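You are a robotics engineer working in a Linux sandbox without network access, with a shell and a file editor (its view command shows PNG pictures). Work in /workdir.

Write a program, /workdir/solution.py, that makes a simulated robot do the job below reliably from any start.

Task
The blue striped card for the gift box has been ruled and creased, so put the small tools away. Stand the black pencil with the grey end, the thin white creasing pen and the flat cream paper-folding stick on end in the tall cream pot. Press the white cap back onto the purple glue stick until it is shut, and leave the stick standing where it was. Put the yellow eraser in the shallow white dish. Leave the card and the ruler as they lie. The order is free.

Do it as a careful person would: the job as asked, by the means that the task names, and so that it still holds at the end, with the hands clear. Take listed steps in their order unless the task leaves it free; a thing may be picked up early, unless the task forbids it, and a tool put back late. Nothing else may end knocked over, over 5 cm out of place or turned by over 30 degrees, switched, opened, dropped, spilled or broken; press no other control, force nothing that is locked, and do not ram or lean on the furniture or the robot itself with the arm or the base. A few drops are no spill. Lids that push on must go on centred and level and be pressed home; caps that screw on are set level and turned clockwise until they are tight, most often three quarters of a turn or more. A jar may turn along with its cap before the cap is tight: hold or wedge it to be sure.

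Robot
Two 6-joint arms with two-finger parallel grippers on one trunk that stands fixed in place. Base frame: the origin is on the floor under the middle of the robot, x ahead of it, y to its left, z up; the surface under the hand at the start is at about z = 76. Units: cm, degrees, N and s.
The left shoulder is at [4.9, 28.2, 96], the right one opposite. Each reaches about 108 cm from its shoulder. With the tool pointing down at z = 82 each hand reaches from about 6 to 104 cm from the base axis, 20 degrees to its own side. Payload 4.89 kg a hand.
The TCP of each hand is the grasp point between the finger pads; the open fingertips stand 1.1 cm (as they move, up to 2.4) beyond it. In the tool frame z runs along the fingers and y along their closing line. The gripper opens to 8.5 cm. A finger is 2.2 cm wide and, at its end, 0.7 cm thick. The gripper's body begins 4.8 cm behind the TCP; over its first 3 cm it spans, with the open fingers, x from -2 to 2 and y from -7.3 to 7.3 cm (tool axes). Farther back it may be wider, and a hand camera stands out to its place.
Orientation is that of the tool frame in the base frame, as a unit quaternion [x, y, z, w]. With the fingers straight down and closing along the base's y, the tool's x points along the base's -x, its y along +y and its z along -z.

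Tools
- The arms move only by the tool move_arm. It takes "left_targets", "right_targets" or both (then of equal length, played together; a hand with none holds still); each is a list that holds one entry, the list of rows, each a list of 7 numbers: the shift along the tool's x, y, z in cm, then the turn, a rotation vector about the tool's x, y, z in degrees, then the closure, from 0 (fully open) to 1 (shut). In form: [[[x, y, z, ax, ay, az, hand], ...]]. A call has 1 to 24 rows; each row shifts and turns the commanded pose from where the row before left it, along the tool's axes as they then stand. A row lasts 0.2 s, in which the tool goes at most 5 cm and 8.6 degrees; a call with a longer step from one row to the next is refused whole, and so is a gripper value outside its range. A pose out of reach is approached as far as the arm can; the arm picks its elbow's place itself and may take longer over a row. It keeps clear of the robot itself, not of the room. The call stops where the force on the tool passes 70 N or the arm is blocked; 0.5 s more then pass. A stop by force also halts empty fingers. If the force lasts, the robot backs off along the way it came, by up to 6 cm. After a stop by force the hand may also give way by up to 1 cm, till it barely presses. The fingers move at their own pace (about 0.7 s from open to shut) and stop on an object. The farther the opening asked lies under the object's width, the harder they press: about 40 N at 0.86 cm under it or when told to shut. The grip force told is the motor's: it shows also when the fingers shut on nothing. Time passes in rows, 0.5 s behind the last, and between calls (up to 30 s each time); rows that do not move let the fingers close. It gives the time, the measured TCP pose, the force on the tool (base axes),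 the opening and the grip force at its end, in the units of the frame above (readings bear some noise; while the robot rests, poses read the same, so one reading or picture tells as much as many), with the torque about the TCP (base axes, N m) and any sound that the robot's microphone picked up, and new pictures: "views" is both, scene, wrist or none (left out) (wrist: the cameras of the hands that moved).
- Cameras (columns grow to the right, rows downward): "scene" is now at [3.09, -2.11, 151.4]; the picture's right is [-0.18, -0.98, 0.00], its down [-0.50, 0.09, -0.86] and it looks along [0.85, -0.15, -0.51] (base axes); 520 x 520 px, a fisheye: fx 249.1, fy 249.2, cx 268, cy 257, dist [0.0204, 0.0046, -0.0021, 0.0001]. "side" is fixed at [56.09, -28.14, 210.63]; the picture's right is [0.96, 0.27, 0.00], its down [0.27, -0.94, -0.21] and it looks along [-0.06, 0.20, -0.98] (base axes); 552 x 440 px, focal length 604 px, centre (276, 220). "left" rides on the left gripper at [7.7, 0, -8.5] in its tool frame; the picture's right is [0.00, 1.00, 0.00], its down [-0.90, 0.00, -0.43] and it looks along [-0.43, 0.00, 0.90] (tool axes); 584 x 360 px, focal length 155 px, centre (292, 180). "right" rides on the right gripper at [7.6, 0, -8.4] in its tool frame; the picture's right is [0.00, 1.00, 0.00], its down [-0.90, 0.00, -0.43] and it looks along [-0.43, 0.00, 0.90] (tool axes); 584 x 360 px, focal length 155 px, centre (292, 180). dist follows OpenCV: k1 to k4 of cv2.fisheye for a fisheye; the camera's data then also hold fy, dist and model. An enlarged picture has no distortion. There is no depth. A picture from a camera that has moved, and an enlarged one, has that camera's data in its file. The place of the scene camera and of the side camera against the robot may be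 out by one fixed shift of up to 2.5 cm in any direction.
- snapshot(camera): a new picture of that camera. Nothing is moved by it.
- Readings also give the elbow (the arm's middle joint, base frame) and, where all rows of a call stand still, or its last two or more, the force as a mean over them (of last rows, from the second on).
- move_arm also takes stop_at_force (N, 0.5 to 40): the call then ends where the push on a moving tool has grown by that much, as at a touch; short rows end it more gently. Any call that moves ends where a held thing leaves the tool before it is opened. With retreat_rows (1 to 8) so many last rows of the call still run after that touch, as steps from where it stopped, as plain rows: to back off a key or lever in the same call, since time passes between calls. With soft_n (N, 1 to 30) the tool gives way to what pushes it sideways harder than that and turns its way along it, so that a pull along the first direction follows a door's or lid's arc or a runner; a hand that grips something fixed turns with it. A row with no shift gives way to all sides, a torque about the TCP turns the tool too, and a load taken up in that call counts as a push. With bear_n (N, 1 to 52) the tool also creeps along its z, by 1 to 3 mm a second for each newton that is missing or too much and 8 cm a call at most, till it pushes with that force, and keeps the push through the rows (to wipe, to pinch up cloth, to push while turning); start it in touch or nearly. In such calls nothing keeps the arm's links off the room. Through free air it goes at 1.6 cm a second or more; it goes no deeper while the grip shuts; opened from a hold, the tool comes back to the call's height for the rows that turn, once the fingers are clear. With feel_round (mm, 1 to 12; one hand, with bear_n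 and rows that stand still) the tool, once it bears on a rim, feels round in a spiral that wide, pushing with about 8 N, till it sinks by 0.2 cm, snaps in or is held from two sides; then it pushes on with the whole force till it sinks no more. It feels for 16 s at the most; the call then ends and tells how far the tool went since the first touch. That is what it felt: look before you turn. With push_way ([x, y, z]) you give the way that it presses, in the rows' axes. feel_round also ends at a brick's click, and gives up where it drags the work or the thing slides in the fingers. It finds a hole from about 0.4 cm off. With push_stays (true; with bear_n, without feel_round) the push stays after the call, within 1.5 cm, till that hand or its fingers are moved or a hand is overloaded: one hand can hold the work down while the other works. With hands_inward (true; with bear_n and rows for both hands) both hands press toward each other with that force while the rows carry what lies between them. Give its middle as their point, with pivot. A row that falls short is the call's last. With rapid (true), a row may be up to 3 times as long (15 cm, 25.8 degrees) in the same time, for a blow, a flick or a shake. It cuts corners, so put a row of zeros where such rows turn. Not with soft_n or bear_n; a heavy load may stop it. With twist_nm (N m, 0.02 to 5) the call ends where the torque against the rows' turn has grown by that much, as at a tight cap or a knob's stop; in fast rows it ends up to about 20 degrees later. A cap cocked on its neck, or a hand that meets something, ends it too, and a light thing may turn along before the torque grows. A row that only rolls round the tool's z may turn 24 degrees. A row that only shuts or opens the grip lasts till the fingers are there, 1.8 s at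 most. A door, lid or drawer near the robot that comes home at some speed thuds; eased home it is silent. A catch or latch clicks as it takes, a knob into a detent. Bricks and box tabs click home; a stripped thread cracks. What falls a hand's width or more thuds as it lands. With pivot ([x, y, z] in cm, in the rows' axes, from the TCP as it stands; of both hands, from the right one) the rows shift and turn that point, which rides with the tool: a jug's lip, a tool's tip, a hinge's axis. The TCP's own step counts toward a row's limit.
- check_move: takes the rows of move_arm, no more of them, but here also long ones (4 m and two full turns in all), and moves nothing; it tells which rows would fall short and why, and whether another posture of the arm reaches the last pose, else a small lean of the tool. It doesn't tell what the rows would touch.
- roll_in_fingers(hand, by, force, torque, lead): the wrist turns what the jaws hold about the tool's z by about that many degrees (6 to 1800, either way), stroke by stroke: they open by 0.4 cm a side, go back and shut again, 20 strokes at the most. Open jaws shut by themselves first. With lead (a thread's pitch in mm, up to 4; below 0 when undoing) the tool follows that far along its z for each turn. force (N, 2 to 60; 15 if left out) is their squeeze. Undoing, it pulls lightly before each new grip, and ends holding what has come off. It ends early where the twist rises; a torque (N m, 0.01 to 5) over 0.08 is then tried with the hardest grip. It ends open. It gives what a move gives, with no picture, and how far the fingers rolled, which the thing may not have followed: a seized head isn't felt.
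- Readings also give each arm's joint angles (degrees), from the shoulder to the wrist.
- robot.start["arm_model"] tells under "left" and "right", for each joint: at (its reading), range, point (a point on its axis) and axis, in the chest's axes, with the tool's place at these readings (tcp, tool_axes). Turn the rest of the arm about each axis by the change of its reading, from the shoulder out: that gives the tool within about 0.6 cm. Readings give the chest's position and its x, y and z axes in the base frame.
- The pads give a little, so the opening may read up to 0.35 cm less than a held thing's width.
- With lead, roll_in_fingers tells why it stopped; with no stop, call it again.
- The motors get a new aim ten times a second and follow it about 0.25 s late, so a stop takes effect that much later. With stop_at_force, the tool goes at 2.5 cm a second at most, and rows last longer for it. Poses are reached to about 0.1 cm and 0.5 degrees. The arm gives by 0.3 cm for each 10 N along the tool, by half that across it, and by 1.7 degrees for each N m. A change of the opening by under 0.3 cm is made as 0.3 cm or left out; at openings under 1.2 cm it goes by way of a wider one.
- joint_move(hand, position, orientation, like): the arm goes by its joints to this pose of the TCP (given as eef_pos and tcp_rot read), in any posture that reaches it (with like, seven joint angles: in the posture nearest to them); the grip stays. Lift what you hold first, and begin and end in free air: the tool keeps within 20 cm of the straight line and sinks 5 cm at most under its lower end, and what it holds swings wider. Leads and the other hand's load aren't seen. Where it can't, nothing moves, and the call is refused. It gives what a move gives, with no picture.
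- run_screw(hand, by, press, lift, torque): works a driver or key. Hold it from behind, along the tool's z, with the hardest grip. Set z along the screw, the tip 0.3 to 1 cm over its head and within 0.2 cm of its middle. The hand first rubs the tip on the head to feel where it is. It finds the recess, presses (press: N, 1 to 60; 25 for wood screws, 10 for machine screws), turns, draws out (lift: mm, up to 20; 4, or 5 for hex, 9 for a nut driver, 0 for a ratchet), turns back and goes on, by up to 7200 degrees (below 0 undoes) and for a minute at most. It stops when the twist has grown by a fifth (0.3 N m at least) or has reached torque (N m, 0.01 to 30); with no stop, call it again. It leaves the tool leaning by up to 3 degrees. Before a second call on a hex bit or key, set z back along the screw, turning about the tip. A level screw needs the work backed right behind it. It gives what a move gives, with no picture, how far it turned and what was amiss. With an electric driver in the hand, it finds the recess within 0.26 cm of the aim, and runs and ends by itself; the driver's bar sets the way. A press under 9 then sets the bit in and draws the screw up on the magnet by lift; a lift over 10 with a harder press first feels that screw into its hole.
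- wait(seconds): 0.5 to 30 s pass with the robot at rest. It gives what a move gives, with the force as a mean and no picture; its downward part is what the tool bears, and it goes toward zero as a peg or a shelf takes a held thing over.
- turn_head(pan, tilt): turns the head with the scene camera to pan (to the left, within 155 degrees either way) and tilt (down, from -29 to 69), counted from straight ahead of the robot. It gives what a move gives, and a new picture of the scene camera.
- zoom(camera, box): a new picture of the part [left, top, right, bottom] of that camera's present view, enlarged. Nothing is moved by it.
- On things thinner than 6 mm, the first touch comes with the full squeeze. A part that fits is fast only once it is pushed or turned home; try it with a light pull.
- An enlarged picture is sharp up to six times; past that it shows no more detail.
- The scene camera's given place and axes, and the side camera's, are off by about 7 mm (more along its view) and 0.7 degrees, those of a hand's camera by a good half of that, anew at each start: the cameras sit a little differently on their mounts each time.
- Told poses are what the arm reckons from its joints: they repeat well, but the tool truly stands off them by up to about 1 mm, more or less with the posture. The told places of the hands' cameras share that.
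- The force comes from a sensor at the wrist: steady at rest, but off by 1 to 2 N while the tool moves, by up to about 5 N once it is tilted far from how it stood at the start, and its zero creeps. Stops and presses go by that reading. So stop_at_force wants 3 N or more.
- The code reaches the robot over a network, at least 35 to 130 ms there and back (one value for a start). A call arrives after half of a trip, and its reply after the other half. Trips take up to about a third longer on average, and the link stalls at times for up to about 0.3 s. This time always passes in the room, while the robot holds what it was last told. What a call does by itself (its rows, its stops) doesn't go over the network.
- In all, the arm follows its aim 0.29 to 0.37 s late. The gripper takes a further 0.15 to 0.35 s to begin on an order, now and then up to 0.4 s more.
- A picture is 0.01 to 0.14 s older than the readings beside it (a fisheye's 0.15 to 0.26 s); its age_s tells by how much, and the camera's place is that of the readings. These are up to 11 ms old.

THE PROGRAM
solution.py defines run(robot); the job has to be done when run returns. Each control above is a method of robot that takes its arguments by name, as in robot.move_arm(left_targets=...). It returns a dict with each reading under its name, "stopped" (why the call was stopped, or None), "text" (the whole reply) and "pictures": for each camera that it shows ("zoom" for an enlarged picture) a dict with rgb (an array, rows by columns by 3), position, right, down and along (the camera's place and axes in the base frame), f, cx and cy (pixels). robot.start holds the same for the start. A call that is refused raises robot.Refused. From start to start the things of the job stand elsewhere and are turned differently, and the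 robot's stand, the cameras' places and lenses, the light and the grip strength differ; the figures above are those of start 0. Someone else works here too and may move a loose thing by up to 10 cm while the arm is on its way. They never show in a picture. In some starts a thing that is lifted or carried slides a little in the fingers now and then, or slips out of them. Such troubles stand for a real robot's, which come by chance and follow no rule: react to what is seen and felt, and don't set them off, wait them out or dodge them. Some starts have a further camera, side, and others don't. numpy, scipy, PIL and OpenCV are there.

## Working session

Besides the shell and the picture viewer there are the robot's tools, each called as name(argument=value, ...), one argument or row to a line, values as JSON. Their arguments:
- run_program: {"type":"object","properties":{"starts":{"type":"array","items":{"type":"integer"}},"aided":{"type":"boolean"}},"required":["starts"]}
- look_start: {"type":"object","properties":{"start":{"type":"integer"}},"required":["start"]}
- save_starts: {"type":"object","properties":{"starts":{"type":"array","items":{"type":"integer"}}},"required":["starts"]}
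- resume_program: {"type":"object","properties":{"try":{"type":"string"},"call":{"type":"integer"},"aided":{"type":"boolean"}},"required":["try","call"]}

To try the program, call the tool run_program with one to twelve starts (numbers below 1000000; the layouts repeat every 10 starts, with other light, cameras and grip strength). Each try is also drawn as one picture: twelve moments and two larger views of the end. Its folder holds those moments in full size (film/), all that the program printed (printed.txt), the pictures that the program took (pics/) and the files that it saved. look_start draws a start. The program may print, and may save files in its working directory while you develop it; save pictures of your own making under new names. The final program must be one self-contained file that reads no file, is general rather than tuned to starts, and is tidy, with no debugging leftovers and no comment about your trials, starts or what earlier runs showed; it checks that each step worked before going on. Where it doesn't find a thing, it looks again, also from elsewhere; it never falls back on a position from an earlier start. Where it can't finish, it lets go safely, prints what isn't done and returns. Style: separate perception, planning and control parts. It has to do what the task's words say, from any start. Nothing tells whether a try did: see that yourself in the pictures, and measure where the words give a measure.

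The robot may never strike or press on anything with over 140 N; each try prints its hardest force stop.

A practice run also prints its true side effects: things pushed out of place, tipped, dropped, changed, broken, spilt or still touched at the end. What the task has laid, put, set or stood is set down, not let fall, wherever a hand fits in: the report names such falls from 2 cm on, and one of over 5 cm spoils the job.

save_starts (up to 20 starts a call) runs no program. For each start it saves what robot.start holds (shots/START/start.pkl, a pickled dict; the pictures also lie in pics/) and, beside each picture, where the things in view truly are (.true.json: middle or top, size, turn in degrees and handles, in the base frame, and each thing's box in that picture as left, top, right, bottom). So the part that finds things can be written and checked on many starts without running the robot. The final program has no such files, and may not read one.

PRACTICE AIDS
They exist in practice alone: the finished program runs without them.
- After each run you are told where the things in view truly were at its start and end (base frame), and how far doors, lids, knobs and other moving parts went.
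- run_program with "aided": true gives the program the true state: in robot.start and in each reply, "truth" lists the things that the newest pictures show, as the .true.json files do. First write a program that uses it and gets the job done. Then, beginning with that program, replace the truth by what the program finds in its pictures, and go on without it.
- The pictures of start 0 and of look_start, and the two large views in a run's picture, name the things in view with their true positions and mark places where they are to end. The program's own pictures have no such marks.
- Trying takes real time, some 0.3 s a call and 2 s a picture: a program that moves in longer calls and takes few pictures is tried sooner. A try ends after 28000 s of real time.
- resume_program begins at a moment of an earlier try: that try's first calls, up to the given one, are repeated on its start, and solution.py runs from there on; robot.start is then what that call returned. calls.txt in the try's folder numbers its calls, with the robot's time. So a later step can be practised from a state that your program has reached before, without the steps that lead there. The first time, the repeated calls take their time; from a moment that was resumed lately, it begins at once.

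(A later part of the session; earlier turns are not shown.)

```bash
cd /workdir/dev && wc -l parts/* && grep -n "def fit_on_stick" -A60 parts/2b_shapes.py
```

```text
   23 parts/0_head.py
  304 parts/1_things.py
  200 parts/2a_camera.py
  365 parts/2b_shapes.py
  199 parts/2c_eyes.py
  306 parts/3_planning.py
  142 parts/4_control.py
  357 parts/5_job.py
 1896 total
284:def fit_on_stick(view, stick):
285-    """The best match of the cap on the glue stick, at any depth; at the very top it may sit askew."""
286-    caps = [Thing.along("cap", stick.top + (SIZES["cap"].length / 2 - depth) * UP, UP)
287-            for depth in np.linspace(0.0, CAP_TRAVEL, 3)]
288-    return best_match(fit(view, cap, np.diag([0.03, 0.03, 0.5]), play * np.eye(3)[:2], cap.foot, stiffness=0.01)
289-                      for cap, play in zip(caps, (12.0, 2.0, 0.5)))
290-
291-
292-def fit_held_cap(view, arm):
293-    """The best match of the held cap, which may have slid and swung between the pads."""
294-    guess, y = arm.load, arm.axes[:, 1]
295-    grip, swing = arm.to_base(GRIP), np.degrees(0.1 / guess.size.length)
296-    slides = np.array([0.3 * guess.axis, 0.12 * np.cross(y, guess.axis), 0.1 * y])
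297-    freedom = dict(shifts=slides, turns=[swing * np.cross(y, guess.axis), 3.0 * y], pivot=grip, stiffness=0.007)
298-    slips = RANDOM.normal(size=(TRIALS, 3)) * RANDOM.uniform(0.3, 3.0, (TRIALS, 1))
299-    poses = guess.moved(np.c_[slips[:, :2] @ slides[:2], np.outer(7.0 * slips[:, 2], y)], grip)
300-    near, far = (fit(view, pose, **freedom) for pose in [guess, *best_guesses(view, poses, 1)])
301-    return far if outweighs(far, near) else near
302-
303-
304-def held_rod_scores(view, poses, tolerance, grip):
305-    """How well each pose of a held rod suits the view.
306-
307-    A swing shows only at the ends, so these weigh most, and the outline must not run on past the free one.
308-    """
309-    def exposed(points):
310-        return np.linalg.norm(points - grip, axis=-1) > 0.7
311-
312-    shape, free_end = END_HEAVY_SHAPES[poses.name], np.sign(poses.axis[0] @ (poses.centre[0] - grip))
313-    past_end = np.array([(free_end * (shape.size.length / 2 + beyond), shape.size.width / 2, 90 * side, side, 0)
314-                         for side, beyond in grid((-1, 1), (0.2, 0.5, 0.8, 1.1))])
315-    points = shape.place(past_end, poses, view.lens.position)[0]
316-    left, right = np.hsplit(view.edge_match(points, points + poses.axis[:, None], tolerance)[0], 2)
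317-    return (shape.edge_scores(view, poses, tolerance, exposed, 0.9, ()) * (1 - np.minimum(left, right).mean(axis=1) / 2)
318-            * np.sqrt(SHAPES[poses.name].colour_scores(view, poses, exposed, ())))
319-
320-
321-def fit_held_rod(view, arm):
322-    """The best match of the held rod, which may have slid and swung between the pads."""
323-    y, grip = arm.axes[:, 1], arm.to_base(GRIP)
324-    normal = np.cross(y, arm.load.axis)
325-    guess = fit(view, arm.load, [0.12 * y], [0.6 * normal], grip, stiffness=0.005).thing
326-    moves = block_diag([0.12 * guess.axis, 0.04 * normal, 0.05 * y], [2.7 * y, 0.2 * normal])
327-
328-    def score(slips, tolerance):
329-        scores = held_rod_scores(view, guess.moved(slips @ moves, grip), tolerance, grip)
330-        return scores - 0.005 * np.linalg.norm(slips, axis=1)
331-
332-    def refined(slip):
333-        return slip + maximise(lambda steps, tolerance: score(slip + steps, tolerance), len(moves), 0.08)
334-
335-    slips = RANDOM.normal(0, (4.5, 2.5, 0.6, 5.0, 0.6), (TRIALS // 3, len(moves)))
336-    slips = np.array([refined(slip) for slip in (0.0, *slips[np.argsort(-score(slips, 0.06))[:2]])])
337-    return best_match(Match(value, guess.moved(slip @ moves, grip)) for value, slip in zip(score(slips, FINE), slips))
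338-
339-
340-def rim_cover(view, rod, pot):
341-    """How clearly the pot's near rim and its far rim are covered where a rod's middle line crosses them."""
342-    angles = np.arange(0.0, 360.0)
343-    rim, onward = (pot.top + np.multiply.outer((POT_BORE, pot.size.width / 2), level(angles + step)) for step in (0, 1))
344-    match, in_sight = view.edge_match(rim, onward, 0.1)
```

```bash
cd /workdir/dev && cat plain.py && ls /workdir /workdir/dev && cat build.sh
```

```text
# views of a plain run, rebuilt from its zoom pictures
from core import *
np.set_printoptions(precision=2,suppress=True,linewidth=200)
S0=pickle.load(open('/workdir/shots/0/start.pkl','rb'))
def _m(side):
    L=Pinhole.of(S0['pictures'][side]); A=Rotation.from_quat(S0[side+'_tcp_rot']).as_matrix()
    return (L.position-S0[side+'_eef_pos'])@A, L.axes@A
class Plain:
    def __init__(s,r):
        d='/workdir/runs/'+r.replace('_','_start')
        Z=[int(l.split()[0]) for l in open(d+'/calls.txt') if 'zoom' in l]; s.F=dict(zip(Z,sorted(glob.glob(d+'/pics/*zoom.json'))))
        s.corr={};s.cast={};s.mount={}
        for side,a,b in(('left',Z[0],Z[1]),('right',Z[2],Z[3])):
            L=Pinhole.of(json.load(open(s.F[a]))); A=tool_axes(0,-22.); P=np.array([42,30 if side=='left' else -30,128.])
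            s.mount[side]=((L.position-P)@A,L.axes@A); s.corr[side]=np.zeros(3); s.cast[side]=0
            s.corr[side]=mount_error(s.view(a,side),s.arm(a,side,8.51)); s.cast[side]=colour_cast(s.view(b,side))
    def arm(s,c,side,gap=1.0,held=None):
        L=Pinhole.of(json.load(open(s.F[c]))); p,M=s.mount[side]; A=L.axes.T@M
        return FakeArm(dict(tool=(L.position-A@p,A,gap),held=held and vars(held),side=side))
    def view(s,c,side):
        L=Pinhole.of(json.load(open(s.F[c]))); L=replace(L,position=L.position+s.arm(c,side).axes@s.corr[side])
        return View(cv2.imread(s.F[c][:-4]+'png')[...,::-1].copy(),L,s.cast[side],())
def parts(v,t):
    S=SHAPES[t.name]; T=lambda p:True
    return np.array([S.edge_scores(v,t[None],FINE,T,0.6,())[0],S.colour_scores(v,t[None],T,())[0],np.ravel(S.contrast_scores(v,t[None]))[0]])
/workdir:
dev
pics
runs
shots
solution.py
start0

/workdir/dev:
a.png
b.png
build.sh
capcheck.py
cast.pkl
clean.py
colplot.py
cols.py
cols2.pkl
cols2.py
common.py
core.py
core0.py
data.py
e_desk.pkl
e_desk.py
e_held.py
e_survey.pkl
ed.py
f1.txt
f2.txt
fac.pkl
fac.py
fac0.pkl
fake.py
fault.py
final_v1.py
final_v2.py
final_v3.py
griptest.py
held.pkl
inpot.pkl
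lg.sh
lib0.py
lowfac.py
m_scene.png
m_side.png
model.py
mont.py
mounts.pkl
mounts.py
mouth.py
old_truth.py
ov.py
pads.py
padtune.py
parts
parts_v1
parts_v2
parts_v3
parts_v4
parts_v5
plain.py
pottrace.py
rect.py
rep.py
seq.sh
show.py
sides.py
silent.sh
spy.py
t1.py
t2.py
t3.py
t_cap.py
t_cap2.py
t_cast.py
t_check.py
t_fs.py
t_fs2.py
t_fs3.py
t_held.py
t_held2.py
t_held3.py
t_held4.py
t_in.py
t_in2.py
t_in3.py
t_mouth.py
t_pot.py
t_stick.py
t_survey.py
tune.py
v.py
x1.py
x2.py
x3.py
z.py
#!/bin/bash
cd /workdir
cat dev/parts/{0_head,1_things,2a_camera,2b_shapes,2c_eyes,3_planning,4_control,5_job}.py > solution.py
cp solution.py dev/clean.py
for x in "$@"; do cat dev/$x.py >> solution.py; done
```

```bash
cd /workdir/dev && cat parts/0_head.py parts/1_things.py
```

```text
"""Put the small craft tools away and shut the glue stick.

Perception finds the things in the hand cameras' pictures by their colours and
fits their shapes to the edges. Planning picks an arm, grasps and paths that
stay in reach and clear of everything. Control moves the arms, and the job runs
the steps, checking each one and trying again where it did not work.

Units are cm, degrees and N. A hand pose is (x, y, z, yaw, pitch): the fingers
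close along a level line, and at pitch 0 they point straight down.
"""
import itertools
from collections import Counter, defaultdict, namedtuple
from contextlib import suppress
from dataclasses import dataclass, field, replace
from functools import cached_property, partial

import cv2
import numpy as np
from scipy.linalg import block_diag
from scipy.spatial import cKDTree
from scipy.spatial.transform import Rotation


# ----------------------------------------------------------------------------
# Things and frames
# ----------------------------------------------------------------------------

UP = np.array([0.0, 0.0, 1.0])
CLOSING = np.array([0.0, 1.0, 0.0])
DESK = 76.0
FINGERTIP = 2.44
GRIP = np.array([0.0, 0.0, FINGERTIP - 0.5])
FINGER_HALF_WIDTH = 1.1
FULL_GAP = 8.5
EMPTY_GAP = 0.3
LINK_RADIUS = 6.0
FAR_CORNER = np.array([104.0, 60.0])

Size = namedtuple("Size", "length width thickness")
SIZES = {
    "pencil": Size(15.3, 0.75, 0.72),
    "pen": Size(13.6, 1.0, 1.0),
    "folding stick": Size(14.3, 2.0, 0.6),
    "eraser": Size(4.6, 1.95, 1.1),
    "cap": Size(2.5, 2.26, 2.26),
    "glue stick": Size(7.4, 2.1, 2.1),
    "pot": Size(9.0, 6.4, 6.4),
    "dish": Size(3.7, 10.4, 10.4),
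}
RODS = ("folding stick", "pen", "pencil")
STANDING = ("pot", "dish", "glue stick")
HOMES = {"cap": "glue stick", "eraser": "dish", **dict.fromkeys(RODS, "pot")}
POT_BORE = 2.7
POT_FLOOR = 0.45
DISH_FLOOR = 0.6
CAP_BORE = 0.9
NECK_RADIUS = 0.87
CAP_TRAVEL = 1.6


class Setback(Exception):
    """A step did not work out and has to be begun anew."""


def unit(v):
    return v / np.maximum(np.linalg.norm(v, axis=-1, keepdims=True), 1e-9)


def wrap(angle):
    return (angle + 180.0) % 360.0 - 180.0


def grid(*values):
    """All combinations of these values, as rows."""
    return np.stack(np.meshgrid(*values, indexing="ij"), axis=-1).reshape(-1, len(values)).astype(float)


def level(yaw):
    """The level unit vector (or vectors) with this heading."""
    yaw = np.radians(yaw)
    return np.stack([np.cos(yaw), np.sin(yaw), np.zeros_like(yaw)], axis=-1)


def heading(v):
    return np.degrees(np.arctan2(v[..., 1], v[..., 0]))


def tool_axes(yaw, pitch):
    """The matrix (or matrices) whose columns are the tool's x, y and z."""
    yaw, pitch = np.broadcast_arrays(np.asarray(yaw, float), np.radians(pitch))
    ahead, sin, cos = level(yaw), np.sin(pitch)[..., None], np.cos(pitch)[..., None]
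    return np.stack([sin * UP - cos * ahead, level(yaw + 90.0), -sin * ahead - cos * UP], axis=-1)


def pose_with(tool_point, place, yaw, pitch):
    """The hand pose that brings a point of the tool frame to a place."""
    return np.r_[place - tool_axes(yaw, pitch) @ tool_point, yaw, pitch]


def shifted(pose, shift):
    return pose + np.r_[shift, 0.0, 0.0]


def at_height(pose, z):
    return shifted(pose, (z - pose[2]) * UP)


def carried(poses, points):
    """Points of the tool frame at each of the poses."""
    return poses[:, None, :3] + np.einsum("nij,kj->nki", tool_axes(poses[:, 3], poses[:, 4]), points[:, :3])


def closing_allowance(gap):
    """The room that the fingertips need ahead of them to shut from this gap."""
    return 0.06 * max(gap - 2.6, 0.0)


def finger_spheres(gap):
    """Spheres (x, y, z, radius) in the tool frame that cover both fingers."""
    half = gap / 2
    finger = [(x, half + 0.37, 2.05, 0.4) for x in (-0.7, 0.0, 0.7)]
    finger += [(x, half + 0.68, z, 0.72) for x in (-0.45, 0.45) for z in (1.1, 0.1, -0.9)]
    finger += [(0, half + 1.7, -2.9, 1.7), (0, 0.55 * half + 3.0, -5.2, 1.8), (0, 4.9, -7.4, 2.0),
               (0, 1.5, -7.0, 2.3), (0, 2.0, -9.0, 2.3)]
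    return np.vstack([finger, np.array(finger) * [1, -1, 1, 1]])


def hand_spheres(gap):
    """Spheres in the tool frame that cover the gripper and its camera."""
    body = [(0, 0, z, 4.3) for z in (-12.5, -16.5, -20.5)]
    body += [(-4.3, 0, -9.9, 2.1), (-4.3, 0, -11.5, 2.1), (7.95, 0, -10.2, 2.4), (5.0, 0, -11.8, 1.3)]
    return np.vstack([finger_spheres(gap), body])


class Kinematics:
    """Closed-form joint angles of one arm in its elbow-up posture."""

    def __init__(self, model, chest):
        points, axes = np.array(model["point"]) + chest, np.array(model["axis"])
        normal = axes[1]
        spans = np.diff(points, axis=0)
        spans = np.linalg.norm(spans - np.outer(spans @ normal, normal), axis=1)
        self.base = points[0]
        self.upper_arm, self.forearm = spans[2], spans[3]
        self.wrist = abs((points[6] - points[5]) @ axes[5])
        self.offset = (points[6] - points[0]) @ normal
        self.hand = abs((np.array(model["tcp"]) + chest - points[5]) @ axes[6])
        self.sense = np.sign(axes[0][2])
        self.limits = np.delete(np.array(model["range"]), 2, axis=0)

    def solve(self, poses):
        """Joint angles, the angle left to the nearest limit, and points along the arm's links."""
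        axes = tool_axes(poses[:, 3], poses[:, 4])
        x, z = axes[..., 0], axes[..., 2]
        hub = poses[:, :3] - self.hand * z - self.base
        sine = self.offset / np.maximum(np.hypot(hub[:, 0], hub[:, 1]), abs(self.offset))
        swing = heading(hub) - np.degrees(np.arcsin(sine))
        out, normal = level(swing), level(swing + 90.0)
        link = unit(np.cross(z, normal))
        knuckle = hub - self.wrist * link
        wrist = knuckle - self.offset * normal
        reach = np.linalg.norm(wrist, axis=1)
        bend = np.arccos(np.clip((reach ** 2 - self.upper_arm ** 2 - self.forearm ** 2)
                                 / (2 * self.upper_arm * self.forearm), -1, 1))
        lean = (np.arctan2(np.sum(wrist * out, 1), wrist[:, 2])
                - np.arctan2(self.forearm * np.sin(bend), self.upper_arm + self.forearm * np.cos(bend)))
        flex = lean + bend + np.arctan2(link[:, 2], np.sum(link * out, 1))
        sideways = np.degrees(np.arcsin(np.sum(z * normal, 1)))
        roll = np.arctan2(np.sum(np.cross(x, link) * z, 1), -np.sum(link * x, 1))
        joints = np.c_[self.sense * swing, np.degrees(np.c_[lean, bend, flex]),
                       90.0 - self.sense * sideways, self.sense * np.degrees(roll)]
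        slack = np.c_[joints - self.limits[:, 0], self.limits[:, 1] - joints,
                      75.0 - np.abs(sideways), joints[:, 2] - 12.0, 50.0 - 90.0 * np.abs(sine)].min(axis=1)
        elbow = self.upper_arm * (np.sin(lean)[:, None] * out + np.cos(lean)[:, None] * UP)
        links = [hub, knuckle, (knuckle + wrist) / 2]
        links += [wrist + share * (elbow - wrist) for share in np.linspace(0, 1, 7)]
        return joints, slack, np.stack(links, axis=1) + self.base

    def spheres(self, pose, margin):
        """Spheres round the hand and the arm in one pose."""
        hand, links = hand_spheres(FULL_GAP / 2), self.solve(pose[None])[2][0]
        return np.vstack([np.c_[carried(pose[None], hand)[0], hand[:, 3] + margin],
                          np.c_[links, np.full(len(links), LINK_RADIUS + margin)]])


@dataclass(frozen=True, eq=False)
class Thing:
    """A thing's middle, the direction of its length (to its point or top) and of its width.

    With rows of these in place of single vectors it stands for many poses of the thing.
    """
    name: str
    centre: np.ndarray
    axis: np.ndarray
    across: np.ndarray

    @classmethod
    def along(cls, name, centre, axis):
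        """The thing with its width level."""
        return cls(name, np.asarray(centre, float), axis, level(heading(axis) + 90.0))

    def __getitem__(self, rows):
        return Thing(self.name, self.centre[rows], self.axis[rows], self.across[rows])

    @property
    def size(self):
        return SIZES[self.name]

    @property
    def foot(self):
        return self.centre - self.axis * self.size.length / 2

    @property
    def top(self):
        return self.centre + self.axis * self.size.length / 2

    @property
    def upright(self):
        return self.axis[2] > 0.9

    def extent(self, direction):
        """How far the thing reaches along a direction."""
        along, across, through = np.abs([self.axis, self.across, np.cross(self.axis, self.across)] @ direction)
        return along * self.size.length + np.hypot(across * self.size.width, through * self.size.thickness)

    def distance(self, other):
        """How far the ends lie from those of another pose of this thing."""
        return np.linalg.norm([self.foot - other.foot, self.top - other.top], axis=-1).max(axis=0)

    def moved(self, moves, pivot=None):
        """The thing shifted by a move's first three numbers and turned by its rotation vector."""
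        pivot = self.centre if pivot is None else pivot
        turn = Rotation.from_rotvec(moves[..., 3:], degrees=True).as_matrix()
        return Thing(self.name, pivot + moves[..., :3] + turn @ (self.centre - pivot),
                     turn @ self.axis, turn @ self.across)

    def in_tool(self, origin, axes):
        return Thing(self.name, (self.centre - origin) @ axes, self.axis @ axes, self.across @ axes)

    def in_base(self, origin, axes):
        return Thing(self.name, origin + axes @ self.centre, axes @ self.axis, axes @ self.across)

    def surroundings(self, margin):
        """Points that enclose the thing with a margin."""
        ring = (margin + self.size.width / 2) * level(np.arange(0.0, 360.0, 45.0))
        return np.vstack([self.foot + ring, self.top + ring])

    def hides(self, points, eye, margin=0.0):
        """Whether this standing thing is in the way from the points to an eye."""
        depth, to_eye = self.top[2] - points[..., 2], eye - points
        offset, run = (self.centre - points)[..., :2], to_eye[..., :2] / np.maximum(to_eye[..., 2:], 0.1)
        rise = np.clip((offset * run).sum(axis=-1) / ((run * run).sum(axis=-1) + 1e-9), 0, np.maximum(depth, 0))
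        return (depth > 0) & (np.linalg.norm(offset - rise[..., None] * run, axis=-1) < self.size.width / 2 + margin)

    def spheres(self):
        """Spheres that fill a slim thing."""
        length, width, thickness = self.size
        if self.name in ("cap", "glue stick"):
            length += 0.4 * thickness
        steps = np.linspace(-0.5, 0.5, int(1.5 * length / thickness)) * (length - thickness)
        lanes = np.linspace(-0.5, 0.5, 3) * (width - thickness) if width > 1.5 * thickness else [0.0]
        return np.array([[*(self.centre + step * self.axis + lane * self.across), thickness / 2]
                         for step in steps for lane in lanes])


@dataclass
class World:
    """What is known of the desk: its near right corner, the job's things, and points that other things may fill.

    A thing is unchecked from when a hand lets go of it until it is seen again.
    """
    corner: np.ndarray = field(default_factory=lambda: FAR_CORNER * [0, -1])
    things: dict = field(default_factory=dict)
    unchecked: set = field(default_factory=set)
    clutter: np.ndarray = field(default_factory=lambda: np.zeros((0, 3)))

    def __getitem__(self, name):
        if name not in self.things:
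            raise Setback(f"the {name} has not been found")
        return self.things[name]

    def missing(self):
        return [name for name in (*STANDING, *HOMES) if name not in self.things]

    def sought_at(self, home):
        """The missing and the unchecked things that belong to this one."""
        return [name for name in HOMES if HOMES[name] == home and (name not in self.things or name in self.unchecked)]

    def at_home(self, name):
        """Whether a thing is in or on the thing that it belongs to."""
        if name not in self.things or HOMES.get(name) not in self.things:
            return False
        thing, home = self[name], self[HOMES[name]]
        aside, height = np.linalg.norm((thing.centre - home.centre)[:2]), thing.centre[2] - DESK
        if name == "eraser":
            return aside < 3.5
        return aside < home.size.width / 2 and 5.0 < height < 12.0 and abs(thing.axis[2]) > 0.8

    def cap_depth(self):
        """How far the cap has gone down over the glue stick."""
        return self["glue stick"].top[2] - self["cap"].foot[2] if self.at_home("cap") else 0.0

    def done(self, name):
        there = self.cap_depth() > CAP_TRAVEL - 0.25 if name == "cap" else self.at_home(name)
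        return there and name not in self.unchecked

    def place(self, thing):
        """Note a thing's pose; what is in it or on it goes along."""
        for name, home in HOMES.items():
            if home == thing.name and self.at_home(name):
                self.things[name] = replace(self[name], centre=self[name].centre + thing.centre - self[home].centre)
        self.things[thing.name] = thing
        self.unchecked.discard(thing.name)

    def screens(self, name):
        """The tall things that may hide this one."""
        return [self[other] for other in ("pot", "glue stick") if other != name and other in self.things]

    def resting_spots(self, low, high, spacing, name=None):
        """A grid of the points between two corners on which a thing can rest."""
        low, high = np.maximum(low[:2], self.corner + 1.0), np.minimum(high[:2], FAR_CORNER)
        spots = grid(np.arange(low[0], high[0], spacing), np.arange(low[1], high[1], spacing), [DESK])
        if "dish" in self.things and name in HOMES:
            spots[np.linalg.norm(spots - self["dish"].foot, axis=1) < 3.5, 2] += DISH_FLOOR
        return spots
```

```bash
cd /workdir/dev && cat parts/2c_eyes.py parts/4_control.py
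```

```text
# ----------------------------------------------------------------------------
# Perception: keeping track of the desk
# ----------------------------------------------------------------------------

STRAY = 12.0
DESK_TINT = (0.26, 0.205)
DESK_MIDDLE = grid(np.arange(45, 90), np.arange(-45, 45), [DESK])
SURVEYED = {"left": grid((31, 102), (-30, 58), [DESK]), "right": grid((31, 102), (-58, 30), [DESK])}


def colour_cast(view):
    """How far white is off in a view of the desk, judged by the desk's pink where that is least overexposed."""
    row, column, _ = view.pixels(DESK_MIDDLE)
    tints = view.tints[row, column, :2]
    flaws = view.glare[row, column, 0] + (tints[:, 0] < DESK_TINT[0] / 2)
    pinkness, warmth = np.median(tints[flaws <= np.percentile(flaws, 3)], axis=0) - DESK_TINT
    return np.array([0.25 * pinkness, 0.95 * warmth - 0.25 * pinkness, 0.0])


def desk_corner(views):
    """Where the desk's pink begins, along x and along y."""
    steps, votes = (np.arange(20.0, 60.0, 0.5), np.arange(-85.0, -25.0, 0.5)), -0.01
    for view in views:
        row, column, in_sight = view.pixels(grid(*steps, [DESK]))
        votes = votes + in_sight * np.sign(view.tints[row, column] @ [1.0, -0.5, 0.0] - 0.075)
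    inside = votes.reshape(len(steps[0]), -1)[::-1, ::-1].cumsum(axis=0).cumsum(axis=1)[::-1, ::-1]
    row, column = np.unravel_index(np.argmax(inside), inside.shape)
    return np.array([steps[0][row], steps[1][column]])


def clutter_hull(views, world):
    """Points over the desk that all views leave open to be filled by other things than the job's."""
    columns = world.resting_spots(world.corner, FAR_CORNER, 0.8)[:, None] + np.outer(np.arange(0.5, 10.0), UP)
    filled = np.ones(columns.shape[:2], bool)
    for view in views:
        known = np.zeros(view.rgb.shape[:2], np.uint8)
        for thing in world.things.values():
            cv2.fillConvexPoly(known, cv2.convexHull(view.lens.project(thing.surroundings(0.9)).astype(np.int32)), 1)
        row, column, in_sight = view.pixels(columns)
        filled &= in_sight & (known[row, column] == 0) & (view.colour_match(columns, "bare")[0] < 0.1)
    return columns[np.logical_and.accumulate(filled, axis=1)]


class Eyes:
    """Takes pictures with the hand cameras and brings the world up to date."""

    def __init__(self, robot, world, arms):
        self.world = world
        self.cameras = {arm.side: Camera(robot, arm, other) for arm, other in itertools.permutations(arms.values())}
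        self.doubts = defaultdict(float)
        self.rivals = {}
        self.sightings = {}
        self.illusions = defaultdict(list)

    def calibrate(self):
        """Find each camera's true place from its view of the open fingers, and its colour cast from the desk."""
        for camera in self.cameras.values():
            pads = camera.arm.to_base(grid((-1.3, 1.3), (-5.6, 5.6), (-2.8, 1.5)))
            camera.correction = mount_error(camera.look(pads, past_hand=False), camera.arm)
            camera.cast = colour_cast(camera.look(DESK_MIDDLE))

    def note(self, thing, view):
        """Take a sighting unless it agrees with a closer one; tell by how much the known pose changes.

        A camera errs alike each time it looks from one place, so its last sighting from there shows small moves.
        """
        old, doubt = self.world.things.get(thing.name), view.lens.doubt(thing.centre)
        change, tolerance = np.inf if old is None else old.distance(thing), doubt + self.doubts[thing.name]
        viewpoint = (thing.name, *view.lens.position.round())
        if viewpoint in self.sightings:
            tolerance *= 2 * (self.sightings[viewpoint].distance(thing) < 0.8)
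        self.sightings[viewpoint] = thing
        if change < tolerance and doubt > self.doubts[thing.name] + 0.25 and thing.name not in self.world.unchecked:
            return 0.0
        self.world.place(thing)
        self.doubts[thing.name] = doubt
        return change

    def survey(self):
        """Look over the whole desk with both hands at rest."""
        views = [camera.look(SURVEYED[side], tiles=(3, 2)) for side, camera in self.cameras.items()]
        self.world.corner = desk_corner(views)
        for name in (*STANDING, *HOMES):
            found = self.search(name, views, self.world.corner, FAR_CORNER)
            if not (found or name in STANDING or self.world.at_home(name)):
                self.world.things.pop(name, None)
        self.world.clutter = clutter_hull(views, self.world)

    def scan(self, arm, spot, reach):
        """Look for the missing things round a spot."""
        view = self.cameras[arm.side].look(spot + grid((-reach, reach), (-reach, reach), [0]), tiles=(2, 2))
        for name in self.world.missing():
            self.search(name, [view], spot - reach, spot + reach)

    def search(self, name, views, low, high):
        """Find a thing between two corners, best where all views agree; tell whether it is there.

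        A thing that has been put away and now seems to lie elsewhere has to show better at its home than there.
        """
        spots, screens = self.world.resting_spots(low, high, GRID, name), self.world.screens(name)
        put_away = self.world.done(name)
        needed, best = SURE + 0.05 if self.world.at_home(name) else SEEN, None
        for view in views:
            for score, thing in search_desk(view, name, spots, least=0.8, screens=screens):
                score *= 0.7 ** sum(np.linalg.norm(thing.centre - place) < 3.0 for place in self.illusions[name])
                if score > needed:
                    support = [fit_on_desk(other, thing, 0.7).score for other in views
                               if other is not view and other.past(screens, thing.centre)]
                    score = (2 * score + min([score, *support])) / 3
                if score > needed:
                    needed, best = score, (thing, view)
        if best and put_away and np.linalg.norm(best[0].centre - self.world[name].centre) > 3.0:
            self.world.unchecked.add(name)
            self.rivals[name] = needed
        elif best:
            self.note(*best)
        return bool(best)

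    def find_near(self, view, old, reach):
        """The best match of a thing at its known place or, if clearly so, near it."""
        spots = self.world.resting_spots(old.centre - reach, old.centre + reach, GRID, old.name)
        screens = self.world.screens(old.name)
        there = fit_on_desk(view, old, 0.5, screens=screens)
        near = best_match(search_desk(view, old.name, spots, least=0.8, screens=screens))
        return near if outweighs(near, there) else there

    def track(self, name):
        """Follow a thing that may have been moved; tell by how much its known pose changes."""
        old, gone = self.world[name], False
        for camera in sorted(self.cameras.values(), key=lambda camera: camera.lens.doubt(old.centre)):
            if camera.faces(old.centre):
                view = camera.look(old.surroundings(STRAY))
                match = self.find_near(view, old, STRAY)
                if match.score > SEEN:
                    return self.note(match.thing, view)
                desk, in_sight = view.colour_match(old.surroundings(-old.size.width / 4), "desk")
                gone = gone or (desk * in_sight).mean() > 0.9
        if gone:
            raise Setback(f"the {name} has gone from its place")
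        return 0.0

    def measure(self, arm, name):
        """Measure a thing from close by; tell by how much its known pose changes."""
        old = self.world[name]
        view = self.cameras[arm.side].look(old.surroundings(1.5))
        match = self.find_near(view, old, 2.5)
        if match.score < SURE - 0.05:
            change = self.track(name)
            if change > 1.0:
                return change
            if match.score < (FAINT if name in STANDING else SEEN):
                self.illusions[name].append(old.centre)
                raise Setback(f"the {name} cannot be made out from close by")
        self.doubts[name] = STRAY
        return self.note(match.thing, view)

    def measure_held(self, arm):
        """Bring the held thing's pose in the hand up to date."""
        view = self.cameras[arm.side].look(arm.load.surroundings(1.25 + arm.held.size.length / 10), past_hand=False)
        if arm.held.name in RODS:
            match, needed = fit_held_rod(view, arm), FAINT
        else:
            match = fit_held_cap(view, arm)
            needed = SEEN + 0.1 * min(match.thing.distance(arm.load), 1.0)
        if match.score > needed:
            arm.held = match.thing.in_tool(arm.position, arm.axes)

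    def dips_into_pot(self, arm):
        """Whether the held rod's end has gone down behind the pot's near rim and in front of its far rim."""
        pot = self.world["pot"]
        view = self.cameras[arm.side].look(pot.surroundings(1.5), past_hand=False)
        near, far = rim_cover(view, arm.load, fit(view, pot, 0.2 * np.eye(3), stiffness=0.005).thing)
        return near < 0.7 and far > 0.5

    def contents(self, arm, home):
        """Look what is in the pot, in the dish or on the glue stick, and how; tell the names."""
        thing, seen = self.world[home], []
        reach = np.vstack([thing.surroundings(2.0), thing.top + grid((-5, 5), (-5, 5), [7]) * (home == "pot")])
        view = self.cameras[arm.side].look(reach)
        for name in dict.fromkeys([*filter(self.world.at_home, HOMES), *self.world.unchecked, *self.world.missing()]):
            if HOMES.get(name) != home or arm.held and arm.held.name == name:
                continue
            expected = self.world.at_home(name)
            if home == "pot":
                guesses = [self.world[name]] if expected else [Thing.along(name, thing.top, way) for way in (UP, -UP)]
                match = best_match(search_pot(view, guess, thing) for guess in guesses)
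                if not expected and any(covers(view, self.world[other], match.thing) for other in seen):
                    continue
            elif home == "dish":
                spots = self.world.resting_spots(thing.centre - 2.5, thing.centre + 2.5, GRID, name)
                match = best_match(search_desk(view, name, spots))
            else:
                match = fit_on_stick(view, fit_on_desk(view, thing, 0.3).thing)
            if match.score > self.rivals.get(name, SEEN if expected and name != "cap" else SURE):
                self.world.place(match.thing)
                seen.append(name)
        return seen


# ----------------------------------------------------------------------------
# Control
# ----------------------------------------------------------------------------

class Arm:
    """Moves one hand and keeps track of its commanded pose and its readings."""

    def __init__(self, robot, side):
        self.robot, self.side = robot, side
        self.kinematics = Kinematics(robot.start["arm_model"][side], np.array(robot.start["chest position"]))
        self.reply = robot.start
        self.aim, self.aim_axes = self.position, self.axes
        self.closure = 1.0 - min(self.gap / FULL_GAP, 1.0)
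        self.held = None

    @property
    def position(self):
        return np.array(self.reply[f"{self.side}_eef_pos"], float)

    @property
    def axes(self):
        return Rotation.from_quat(self.reply[f"{self.side}_tcp_rot"]).as_matrix()

    @property
    def gap(self):
        return float(self.reply[f"{self.side}_finger_gap"])

    @property
    def push(self):
        """How hard the tool presses down."""
        return float(self.reply[f"{self.side}_wrist_force"][2])

    @property
    def pose(self):
        """The commanded hand pose."""
        x, y, z = self.aim_axes.T
        return np.r_[self.aim, heading(y) - 90.0, np.degrees(np.arctan2(x[2], -z[2]))]

    @property
    def load(self):
        """The held thing in the base frame."""
        return self.held.in_base(self.position, self.axes)

    @property
    def hand(self):
        """The hand as it sets out on a path, with the fingers as wide as they are about to be."""
        return Grasp(self.side, self.pose, self.gap if self.held else FULL_GAP * (1 - self.closure), self.held)

    def to_base(self, points):
        return self.position + np.asarray(points) @ self.axes.T

    def heard(self, sound):
        return any(line.startswith("heard") and sound in line for line in self.reply["text"].splitlines())

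    def move(self, *waypoints, step=4.0, turn=7.5, rest=0, touch=None):
        """Go through the waypoints. With a touch force given, tell whether a touch ended the move."""
        poses, last = [], self.pose
        whole_turns = 360.0 * np.round((waypoints[0][3] - last[3]) / 360.0)
        last[3] += whole_turns
        for pose in waypoints:
            change = pose - last
            rows = max(np.linalg.norm(change[:3]) / step, np.linalg.norm(change[3:]) / turn)
            if rows > 0.002:
                shares = np.ones(int(np.ceil(rows)))
                if step > 1.0 and rows > 0.5:
                    shares = np.r_[0.4, shares, 0.3]
                poses += [last + share * change for share in np.cumsum(shares) / shares.sum()]
            last = pose
        poses += [last] * (rest or int(not poses))
        options = {} if touch is None else {"stop_at_force": touch}
        for chunk in np.array_split(np.array(poses), -(-len(poses) // 24)):
            stopped = self.send(chunk, options)
            if stopped and touch is not None and "force" in stopped:
                return True
            if stopped:
                raise Setback(f"the {self.side} arm stopped: {stopped}")
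        return False

    def feel_along(self, waypoints):
        """Creep through the waypoints until the tool is stopped twice on the way to one of them."""
        for pose in waypoints:
            if all(self.move(pose, step=0.11, turn=1.3, touch=4.0) for _ in range(2)):
                return

    def send(self, poses, options):
        """Run one call; tell why it ended early, if it did."""
        rows, position, axes = [], self.aim, self.aim_axes
        for pose in poses:
            new_axes = tool_axes(pose[3], pose[4])
            turn = Rotation.from_matrix(axes.T @ new_axes).as_rotvec(degrees=True)
            rows.append([float(v) for v in (*((pose[:3] - position) @ axes), *turn, self.closure)])
            position, axes = pose[:3], new_axes
        self.command(self.robot.move_arm, **{f"{self.side}_targets": [rows]}, **options)
        stopped = self.reply["stopped"]
        if not stopped and np.linalg.norm(self.position - position) > 1.2 + abs(self.push) / 15.0:
            stopped = "it fell short"
        turned_as_told = Rotation.from_matrix(axes.T @ self.axes).magnitude() < np.radians(1.0)
        self.aim = self.position if stopped else position
        self.aim_axes = axes if turned_as_told or not stopped else self.axes
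        return stopped

    def command(self, control, **arguments):
        try:
            self.reply = control(**arguments)
        except self.robot.Refused as refusal:
            raise Setback(f"the {self.side} arm refused: {refusal}") from refusal

    def swing_to(self, pose):
        """Go to a pose in free air by the joints, into the posture that the planner counts on."""
        joints = np.insert(self.kinematics.solve(pose[None])[0][0], 2, 0.0)
        self.command(self.robot.joint_move, hand=self.side, position=pose[:3].tolist(), like=joints.tolist(),
                     orientation=Rotation.from_matrix(tool_axes(*pose[3:])).as_quat().tolist())
        self.aim, self.aim_axes = self.position, self.axes

    def travel(self, waypoints):
        """Move through free air, and take up what the commanded pose has drifted by."""
        self.move(*waypoints, step=4.0 if self.held is None else 3.0)
        error = self.position - self.aim
        if np.linalg.norm(error) > 0.12:
            self.aim = self.aim + 0.8 * error
            self.move(waypoints[-1])

    def set_gap(self, gap):
        self.closure = float(np.clip(1.0 - gap / FULL_GAP, 0.0, 1.0))
        self.move(self.pose, rest=3)

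    def grip(self, width):
        """Ease the fingers shut on a thing of this width, else open them again; tell whether they hold it."""
        opening = self.gap
        with suppress(Setback):
            self.set_gap(width + 0.4)
            self.set_gap(0.0)
            if EMPTY_GAP < self.gap < width + 0.45:
                return True
        self.set_gap(opening)
        return False

    def release(self, play):
        self.held = None
        self.set_gap(self.gap + play)
```

```bash
cd /workdir/dev && cat parts/5_job.py
```

```text
# ----------------------------------------------------------------------------
# The job
# ----------------------------------------------------------------------------

ROUNDS = 3
ATTEMPTS = 4
SCANS = 2
AS_PLANNED = 0.6
SCAN_SPOTS = grid((50, 82), (-35, 0, 35), [DESK])

# Where in the tool frame a thing's middle is best looked at, and where next.
VIEWPOINTS = {"pot": [(6.0, 4.5, 16.5), (6.0, -5.5, 16.5), (2.0, 0, 16.5)],
              "dish": [(4.0, 0, 12.0), (7.0, 5.0, 12.0)],
              "glue stick": [(-2.0, 0, 11.0), (7.0, 9.5, 11.0), (7.0, -9.5, 11.0)]}
SCAN_VIEWPOINT = (3.0, 0, 25.0)

# The cap's stages as (aside, height, tilt). It touches the stick's top off centre to feel its height.
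# Then it tilts, hooks its low lip over the neck, rights itself and slides down.
CAP_READY = (1.2, 1.5, 0)
CAP_LEVEL = (0.45, 0.55, 0)
CAP_TOUCHING = (0.45, -0.8, 0)
CAP_TILTED = (0.5, 0.4, 20)
HOOKING = [(0.5, -0.2, 20), (-0.2, -0.2, 20), (-0.2, -0.2, 10), (-0.2, -0.2, 0), (-0.1, -0.7, 0), (0.0, -1.1, 0)]
CAP_PRESSED = (0.0, -CAP_TRAVEL - 0.75, 0)
SEATED = 0.45


def tries(failure, count=6):
    """Count the turns of a loop that breaks off as soon as one of them works."""
    yield from range(count)
    raise Setback(failure)


class Job:
    """Runs the steps, checks each of them and mends what went wrong."""

    def __init__(self, robot):
        self.world = World()
        self.arms = {side: Arm(robot, side) for side in REST}
        self.eyes = Eyes(robot, self.world, self.arms)
        self.planner = Planner(self.world, self.arms)
        self.grasp = None
        self.scans = 0

    def run(self):
        """Do the job; tell the names of the things that are not where they belong."""
        steps = {"cap": self.shut_glue, "eraser": self.put_in_dish, **dict.fromkeys(RODS, self.stand_in_pot)}
        self.rest_both()
        self.eyes.calibrate()
        self.take_stock()
        for _ in range(ROUNDS):
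            if self.undone():
                for name in self.undone():
                    self.persist(steps[name], name)
                self.eyes.illusions.clear()
                self.take_stock()
        return self.undone()

    def undone(self):
        return [name for name in HOMES if not self.world.done(name)]

    def persist(self, step, name):
        for _ in range(ATTEMPTS):
            if self.world.done(name) or {name, HOMES[name]} & set(self.world.missing()):
                return
            try:
                self.grasp = None
                try:
                    step(name)
                except NoGrasp:
                    self.bring_out(name)
            except Setback as setback:
                print(f"Setback with the {name}: {setback}.")
                self.recover()

    # Moving about and looking

    def go(self, arm, goal, watch=None):
        """Travel to a goal; tell whether the watched thing and the tall ones near it are where they were planned."""
        self.rest(next(other for other in self.arms.values() if other is not arm))
        if arm.held is None and not self.planner.path(arm.hand, goal):
            self.rest(arm)
        path = self.planner.path(arm.hand, goal)
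        if not path:
            raise Setback(f"the {arm.side} arm has no clear path")
        for stretch in [path[:-1], path[-1:]] if watch and path[-2][2] - goal[2] > 5.0 else [path]:
            arm.travel(stretch)
            if watch and self.anything_moved(arm, watch):
                return False
        return True

    def anything_moved(self, arm, *watched):
        near = [name for name, thing in self.world.things.items()
                if name in STANDING and np.linalg.norm((thing.centre - arm.position)[:2]) < 2 * STRAY]
        return max([self.eyes.track(name) for name in dict.fromkeys([*near, *watched])], default=0.0) > AS_PLANNED

    def rest(self, arm):
        """Bring a hand to its place above the desk, from where it sees all of it."""
        if self.planner.at_rest(arm.side):
            return
        path = self.planner.path(arm.hand, REST[arm.side])
        with suppress(Setback):
            if path:
                arm.travel(path)
                return
        with suppress(Setback):
            arm.travel([at_height(arm.pose, max(arm.pose[2], DESK + 28.0))])
        arm.swing_to(REST[arm.side])

    def rest_both(self):
        for arm in sorted(self.arms.values(), key=lambda arm: arm.pose[2]):
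            self.rest(arm)
            arm.set_gap(FULL_GAP)

    def take_stock(self):
        """Survey the desk, and look for what is missing where it belongs and then from lower down."""
        self.rest_both()
        self.eyes.survey()
        for home in filter(self.world.sought_at, STANDING):
            with suppress(Setback):
                self.seek_at(home, self.arms)
        self.eyes.rivals.clear()
        self.scans += bool(self.world.missing())
        for spot in SCAN_SPOTS:
            if self.world.missing() and self.scans <= SCANS:
                with suppress(Setback):
                    side, pose = self.planner.viewpoint(self.arms, SCAN_VIEWPOINT, spot, pitches=[15])
                    self.go(self.arms[side], pose)
                    self.eyes.scan(self.arms[side], spot, 24.0)

    def inspect(self, home, sides, look=0):
        """Measure the pot, the dish or the glue stick from above, with what is in it or on it."""
        for _ in tries(f"the {home} does not stay put"):
            thing = self.world[home]
            side, pose = self.planner.viewpoint(sides, VIEWPOINTS[home][look], thing.centre, in_view=thing)
            arm = self.arms[side]
            self.go(arm, pose)
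            if self.eyes.measure(arm, home) < 2.5:
                break
        self.eyes.contents(arm, home)

    def seek_at(self, home, sides):
        """Look from one place after another for what belongs at a home; what shows from none counts as missing."""
        for look in range(len(VIEWPOINTS[home])):
            if self.world.sought_at(home):
                self.inspect(home, sides, look)
        for name in self.world.sought_at(home):
            self.world.things.pop(name, None)

    # Taking and leaving things

    def pick(self, name, onward):
        """Take a thing with the hand and the grasp that suit the options that onward(grasp) lists."""
        for _ in tries(f"the {name} does not stay put"):
            grasp = self.grasp = self.planner.best_grasp(self.world[name], onward)
            arm = self.arms[grasp.side]
            arm.closure = 1 - grasp.gap / FULL_GAP
            if self.go(arm, shifted(grasp.pose, HOVER * UP), name) and self.eyes.measure(arm, name) < AS_PLANNED:
                break
        thing = self.world[name]
        pose = adjusted(grasp, thing)
        if arm.move(shifted(pose, (HOVER - 1.0) * UP), shifted(pose, 0.4 * UP), step=0.5, touch=4.0):
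            raise Setback(f"the fingers met something above the {name}")
        if name in RODS:
            arm.move(shifted(pose, -0.6 * UP), step=0.12, touch=3.0)
            arm.move(shifted(arm.pose, closing_allowance(arm.gap) * UP))
        else:
            arm.move(pose, step=0.2, touch=4.0)
        if not arm.grip(thing.extent(arm.axes[:, 1])):
            raise Setback(f"the fingers did not close on the {name}")
        arm.held = self.world.things.pop(name).in_tool(arm.position, arm.axes)
        arm.move(shifted(arm.pose, 3.0 * UP), step=1.0)
        self.check_held(arm)
        self.anything_moved(arm, *set(STANDING) & set(self.world.things))
        return arm

    def check_held(self, arm, look=True):
        if arm.gap < EMPTY_GAP:
            raise Setback(f"the {arm.held.name} is no longer in the hand")
        if look and arm.held.name != "eraser":
            self.eyes.measure_held(arm)

    @staticmethod
    def lower(arm, pose):
        """Lower the load until it touches down; tell how far above the pose it did."""
        if not arm.move(shifted(pose, 1.0 * UP), step=0.5, touch=3.5):
            arm.move(shifted(pose, -0.6 * UP), step=0.15, touch=3.0)
        return arm.position[2] - pose[2]

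    def leave(self, arm, play, retreat):
        """Open the fingers and draw the hand back."""
        self.world.place(arm.load)
        self.world.unchecked.add(arm.held.name)
        arm.release(play)
        arm.move(shifted(arm.pose, retreat), step=0.8)

    def confirm(self, arm, name):
        """See that a thing is where it belongs: from where the hand is, else from above."""
        if name not in self.eyes.contents(arm, HOMES[name]):
            self.seek_at(HOMES[name], [arm.side])
        if name in self.world.missing():
            raise Setback(f"the {name} does not show at the {HOMES[name]}")

    def recover(self):
        """Put back what a hand still holds, and see how things stand."""
        if self.grasp is not None:
            self.planner.failed_grasps.append(self.grasp)
        for arm in self.arms.values():
            if arm.held is not None:
                with suppress(Setback):
                    arm.set_gap(0.0)
                    self.check_held(arm, look=False)
                    with suppress(Setback):
                        self.go(arm, shifted(self.grasp.pose, HOVER * UP))
                    self.lower(arm, at_height(arm.pose, self.grasp.pose[2]))
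                with suppress(Setback):
                    self.leave(arm, 1.0, 0.5 * UP)
        self.take_stock()

    # The steps

    def bring_out(self, name):
        """Move a thing to an open place; a cap on its side or upside down gets a quarter turn on the way."""
        def places(hand):
            return self.planner.open_places(hand.side, hand.held, hand.pose[4] * (-1 if name == "cap" else 1))

        arm = self.pick(name, places)
        above = self.planner.first_reachable(arm.hand, places(arm.hand)).pose
        self.go(arm, above)
        if self.lower(arm, shifted(above, -HOVER * UP)) > 1.0:
            raise Setback(f"the {name} met something above the desk")
        self.leave(arm, 1.2, HOVER * UP)
        self.eyes.measure(arm, name)

    def stand_in_pot(self, name):
        def ways(hand):
            return self.planner.insertions(hand.side, hand.held, pot, blocked)

        pot, blocked = self.world["pot"], []
        self.inspect("pot", [self.planner.best_grasp(self.world[name], ways).side])
        pot = self.world["pot"]
        arm = self.pick(name, ways)
        for _ in tries(f"the {name} does not go down into the pot"):
            if pot.distance(self.world["pot"]) > AS_PLANNED:
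                self.inspect("pot", [arm.side])
                pot = self.world["pot"]
            _, above, way = self.planner.first_reachable(arm.hand, ways(arm.hand))
            if not self.go(arm, above, "pot"):
                continue
            self.check_held(arm)
            pose_at = partial(insertion_pose, arm.held, pot, way)
            met_rim = arm.move(pose_at(POT_ENTRY - 1.0), pose_at(POT_MOUTH), step=0.4, touch=3.0)
            inside = not met_rim and self.eyes.dips_into_pot(arm)
            if inside and not arm.move(pose_at(POT_FLOOR + 0.9), step=0.4, touch=3.0):
                arm.move(pose_at(POT_FLOOR - 1.0), step=0.15, touch=3.0)
            self.check_held(arm, look=False)
            if self.eyes.track("pot") < 1.5:
                if arm.position[2] < pose_at(POT_FLOOR + 1.3)[2]:
                    break
                blocked.append(way)
            arm.move(pose_at(POT_ENTRY), step=1.0)
        self.leave(arm, 0.8, -4.0 * arm.axes[:, 2])
        self.confirm(arm, name)

    def put_in_dish(self, name):
        def ways(hand):
            def way_down(yaw):
                pose = laying_pose(hand.held, self.world["dish"].foot + DISH_FLOOR * UP, yaw)
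                return [shifted(pose, rise * UP) for rise in (DISH_ENTRY, 0)]

            return self.planner.headings(hand.side, way_down, hand.held.extent(CLOSING) + 1.0, [name])

        arm = self.pick(name, ways)
        for _ in tries(f"the {name} does not go down into the dish"):
            above = self.planner.first_reachable(arm.hand, ways(arm.hand)).pose
            if self.go(arm, above, "dish"):
                self.check_held(arm)
                if self.lower(arm, shifted(above, -DISH_ENTRY * UP)) < 1.5 and self.eyes.track("dish") < 2.0:
                    break
                arm.move(above, step=1.5)
        self.leave(arm, 0.9, 6.0 * UP)
        self.confirm(arm, name)

    def shut_glue(self, name):
        if self.world.cap_depth() > SEATED:
            self.press_cap(self.arms)
        elif self.world[name].upright:
            self.fit_cap()
        else:
            self.bring_out(name)

    def fit_cap(self):
        def ways(hand):
            def stages(yaw):
                return [capping_pose(hand.held, stick, yaw, *stage) for stage in (CAP_READY, *HOOKING, CAP_PRESSED)]

            stick = self.world["glue stick"]
            return self.planner.headings(hand.side, stages, 4.0, ["cap", "glue stick"], stick)

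        arm = self.pick("cap", ways)
        for _ in tries("the cap does not go onto the glue stick"):
            above = self.planner.first_reachable(arm.hand, ways(arm.hand)).pose
            if self.go(arm, above, "glue stick"):
                self.check_held(arm)
                if self.eyes.measure(arm, "glue stick") < AS_PLANNED:
                    depth = self.hook_cap(arm)
                    if depth > SEATED and self.eyes.track("glue stick") < 1.5:
                        break
                    arm.move(at_height(arm.pose, above[2]), step=0.3)
        arm.move(shifted(arm.pose, (depth + CAP_PRESSED[1]) * UP), step=0.1, rest=2)
        snapped = arm.heard("snap")
        arm.move(shifted(arm.pose, 0.5 * UP), step=0.3)
        self.leave(arm, 2.0, HOVER * UP)
        self.confirm(arm, "cap")
        if not snapped and self.world.cap_depth() > SEATED:
            self.press_cap([arm.side])

    def hook_cap(self, arm):
        """Work the held cap over the stick's neck; tell how deep it sits, if it sits level."""
        stick, yaw = self.world["glue stick"], arm.pose[3]
        arm.move(capping_pose(arm.held, stick, yaw, *CAP_LEVEL), step=0.5)
        if not arm.move(capping_pose(arm.held, stick, yaw, *CAP_TOUCHING), step=0.08, touch=3.0):
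            return 0.0
        stick = replace(stick, centre=stick.centre + (arm.load.foot - stick.top) * UP)
        pose_at = partial(capping_pose, arm.held, stick, yaw)
        arm.move(pose_at(*CAP_LEVEL), pose_at(*CAP_TILTED), step=0.3, turn=4.0)
        arm.feel_along([pose_at(*stage) for stage in HOOKING])
        self.check_held(arm)
        return (stick.top - arm.load.foot)[2] if arm.load.axis[2] > 0.98 else 0.0

    def press_cap(self, sides):
        """Press a seated cap home with the shut fingertips."""
        for _ in tries("the glue stick does not stay put"):
            stick = self.world["glue stick"]
            side, pose = self.planner.viewpoint(sides, (0, 0, FINGERTIP + HOVER), stick.top, [0], stick)
            arm = self.arms[side]
            if self.go(arm, pose, "glue stick") and self.eyes.measure(arm, "glue stick") < AS_PLANNED:
                break
        pose = shifted(pose, self.world["glue stick"].top - stick.top)
        arm.set_gap(0.0)
        arm.move(shifted(pose, -1.5 * UP))
        arm.move(shifted(pose, -(HOVER + 0.6) * UP), step=0.12, touch=28.0)
        arm.move(pose, step=0.5)
        arm.set_gap(FULL_GAP / 2)
        self.confirm(arm, "cap")


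def run(robot):
    job = Job(robot)
    try:
        job.run()
    except Setback as setback:
        print(f"Giving up: {setback}.")
    with suppress(Setback):
        job.rest_both()
    for name in job.undone():
        print(f"Not done: the {name} is not {'home on' if name == 'cap' else 'in'} the {HOMES[name]}.")
```

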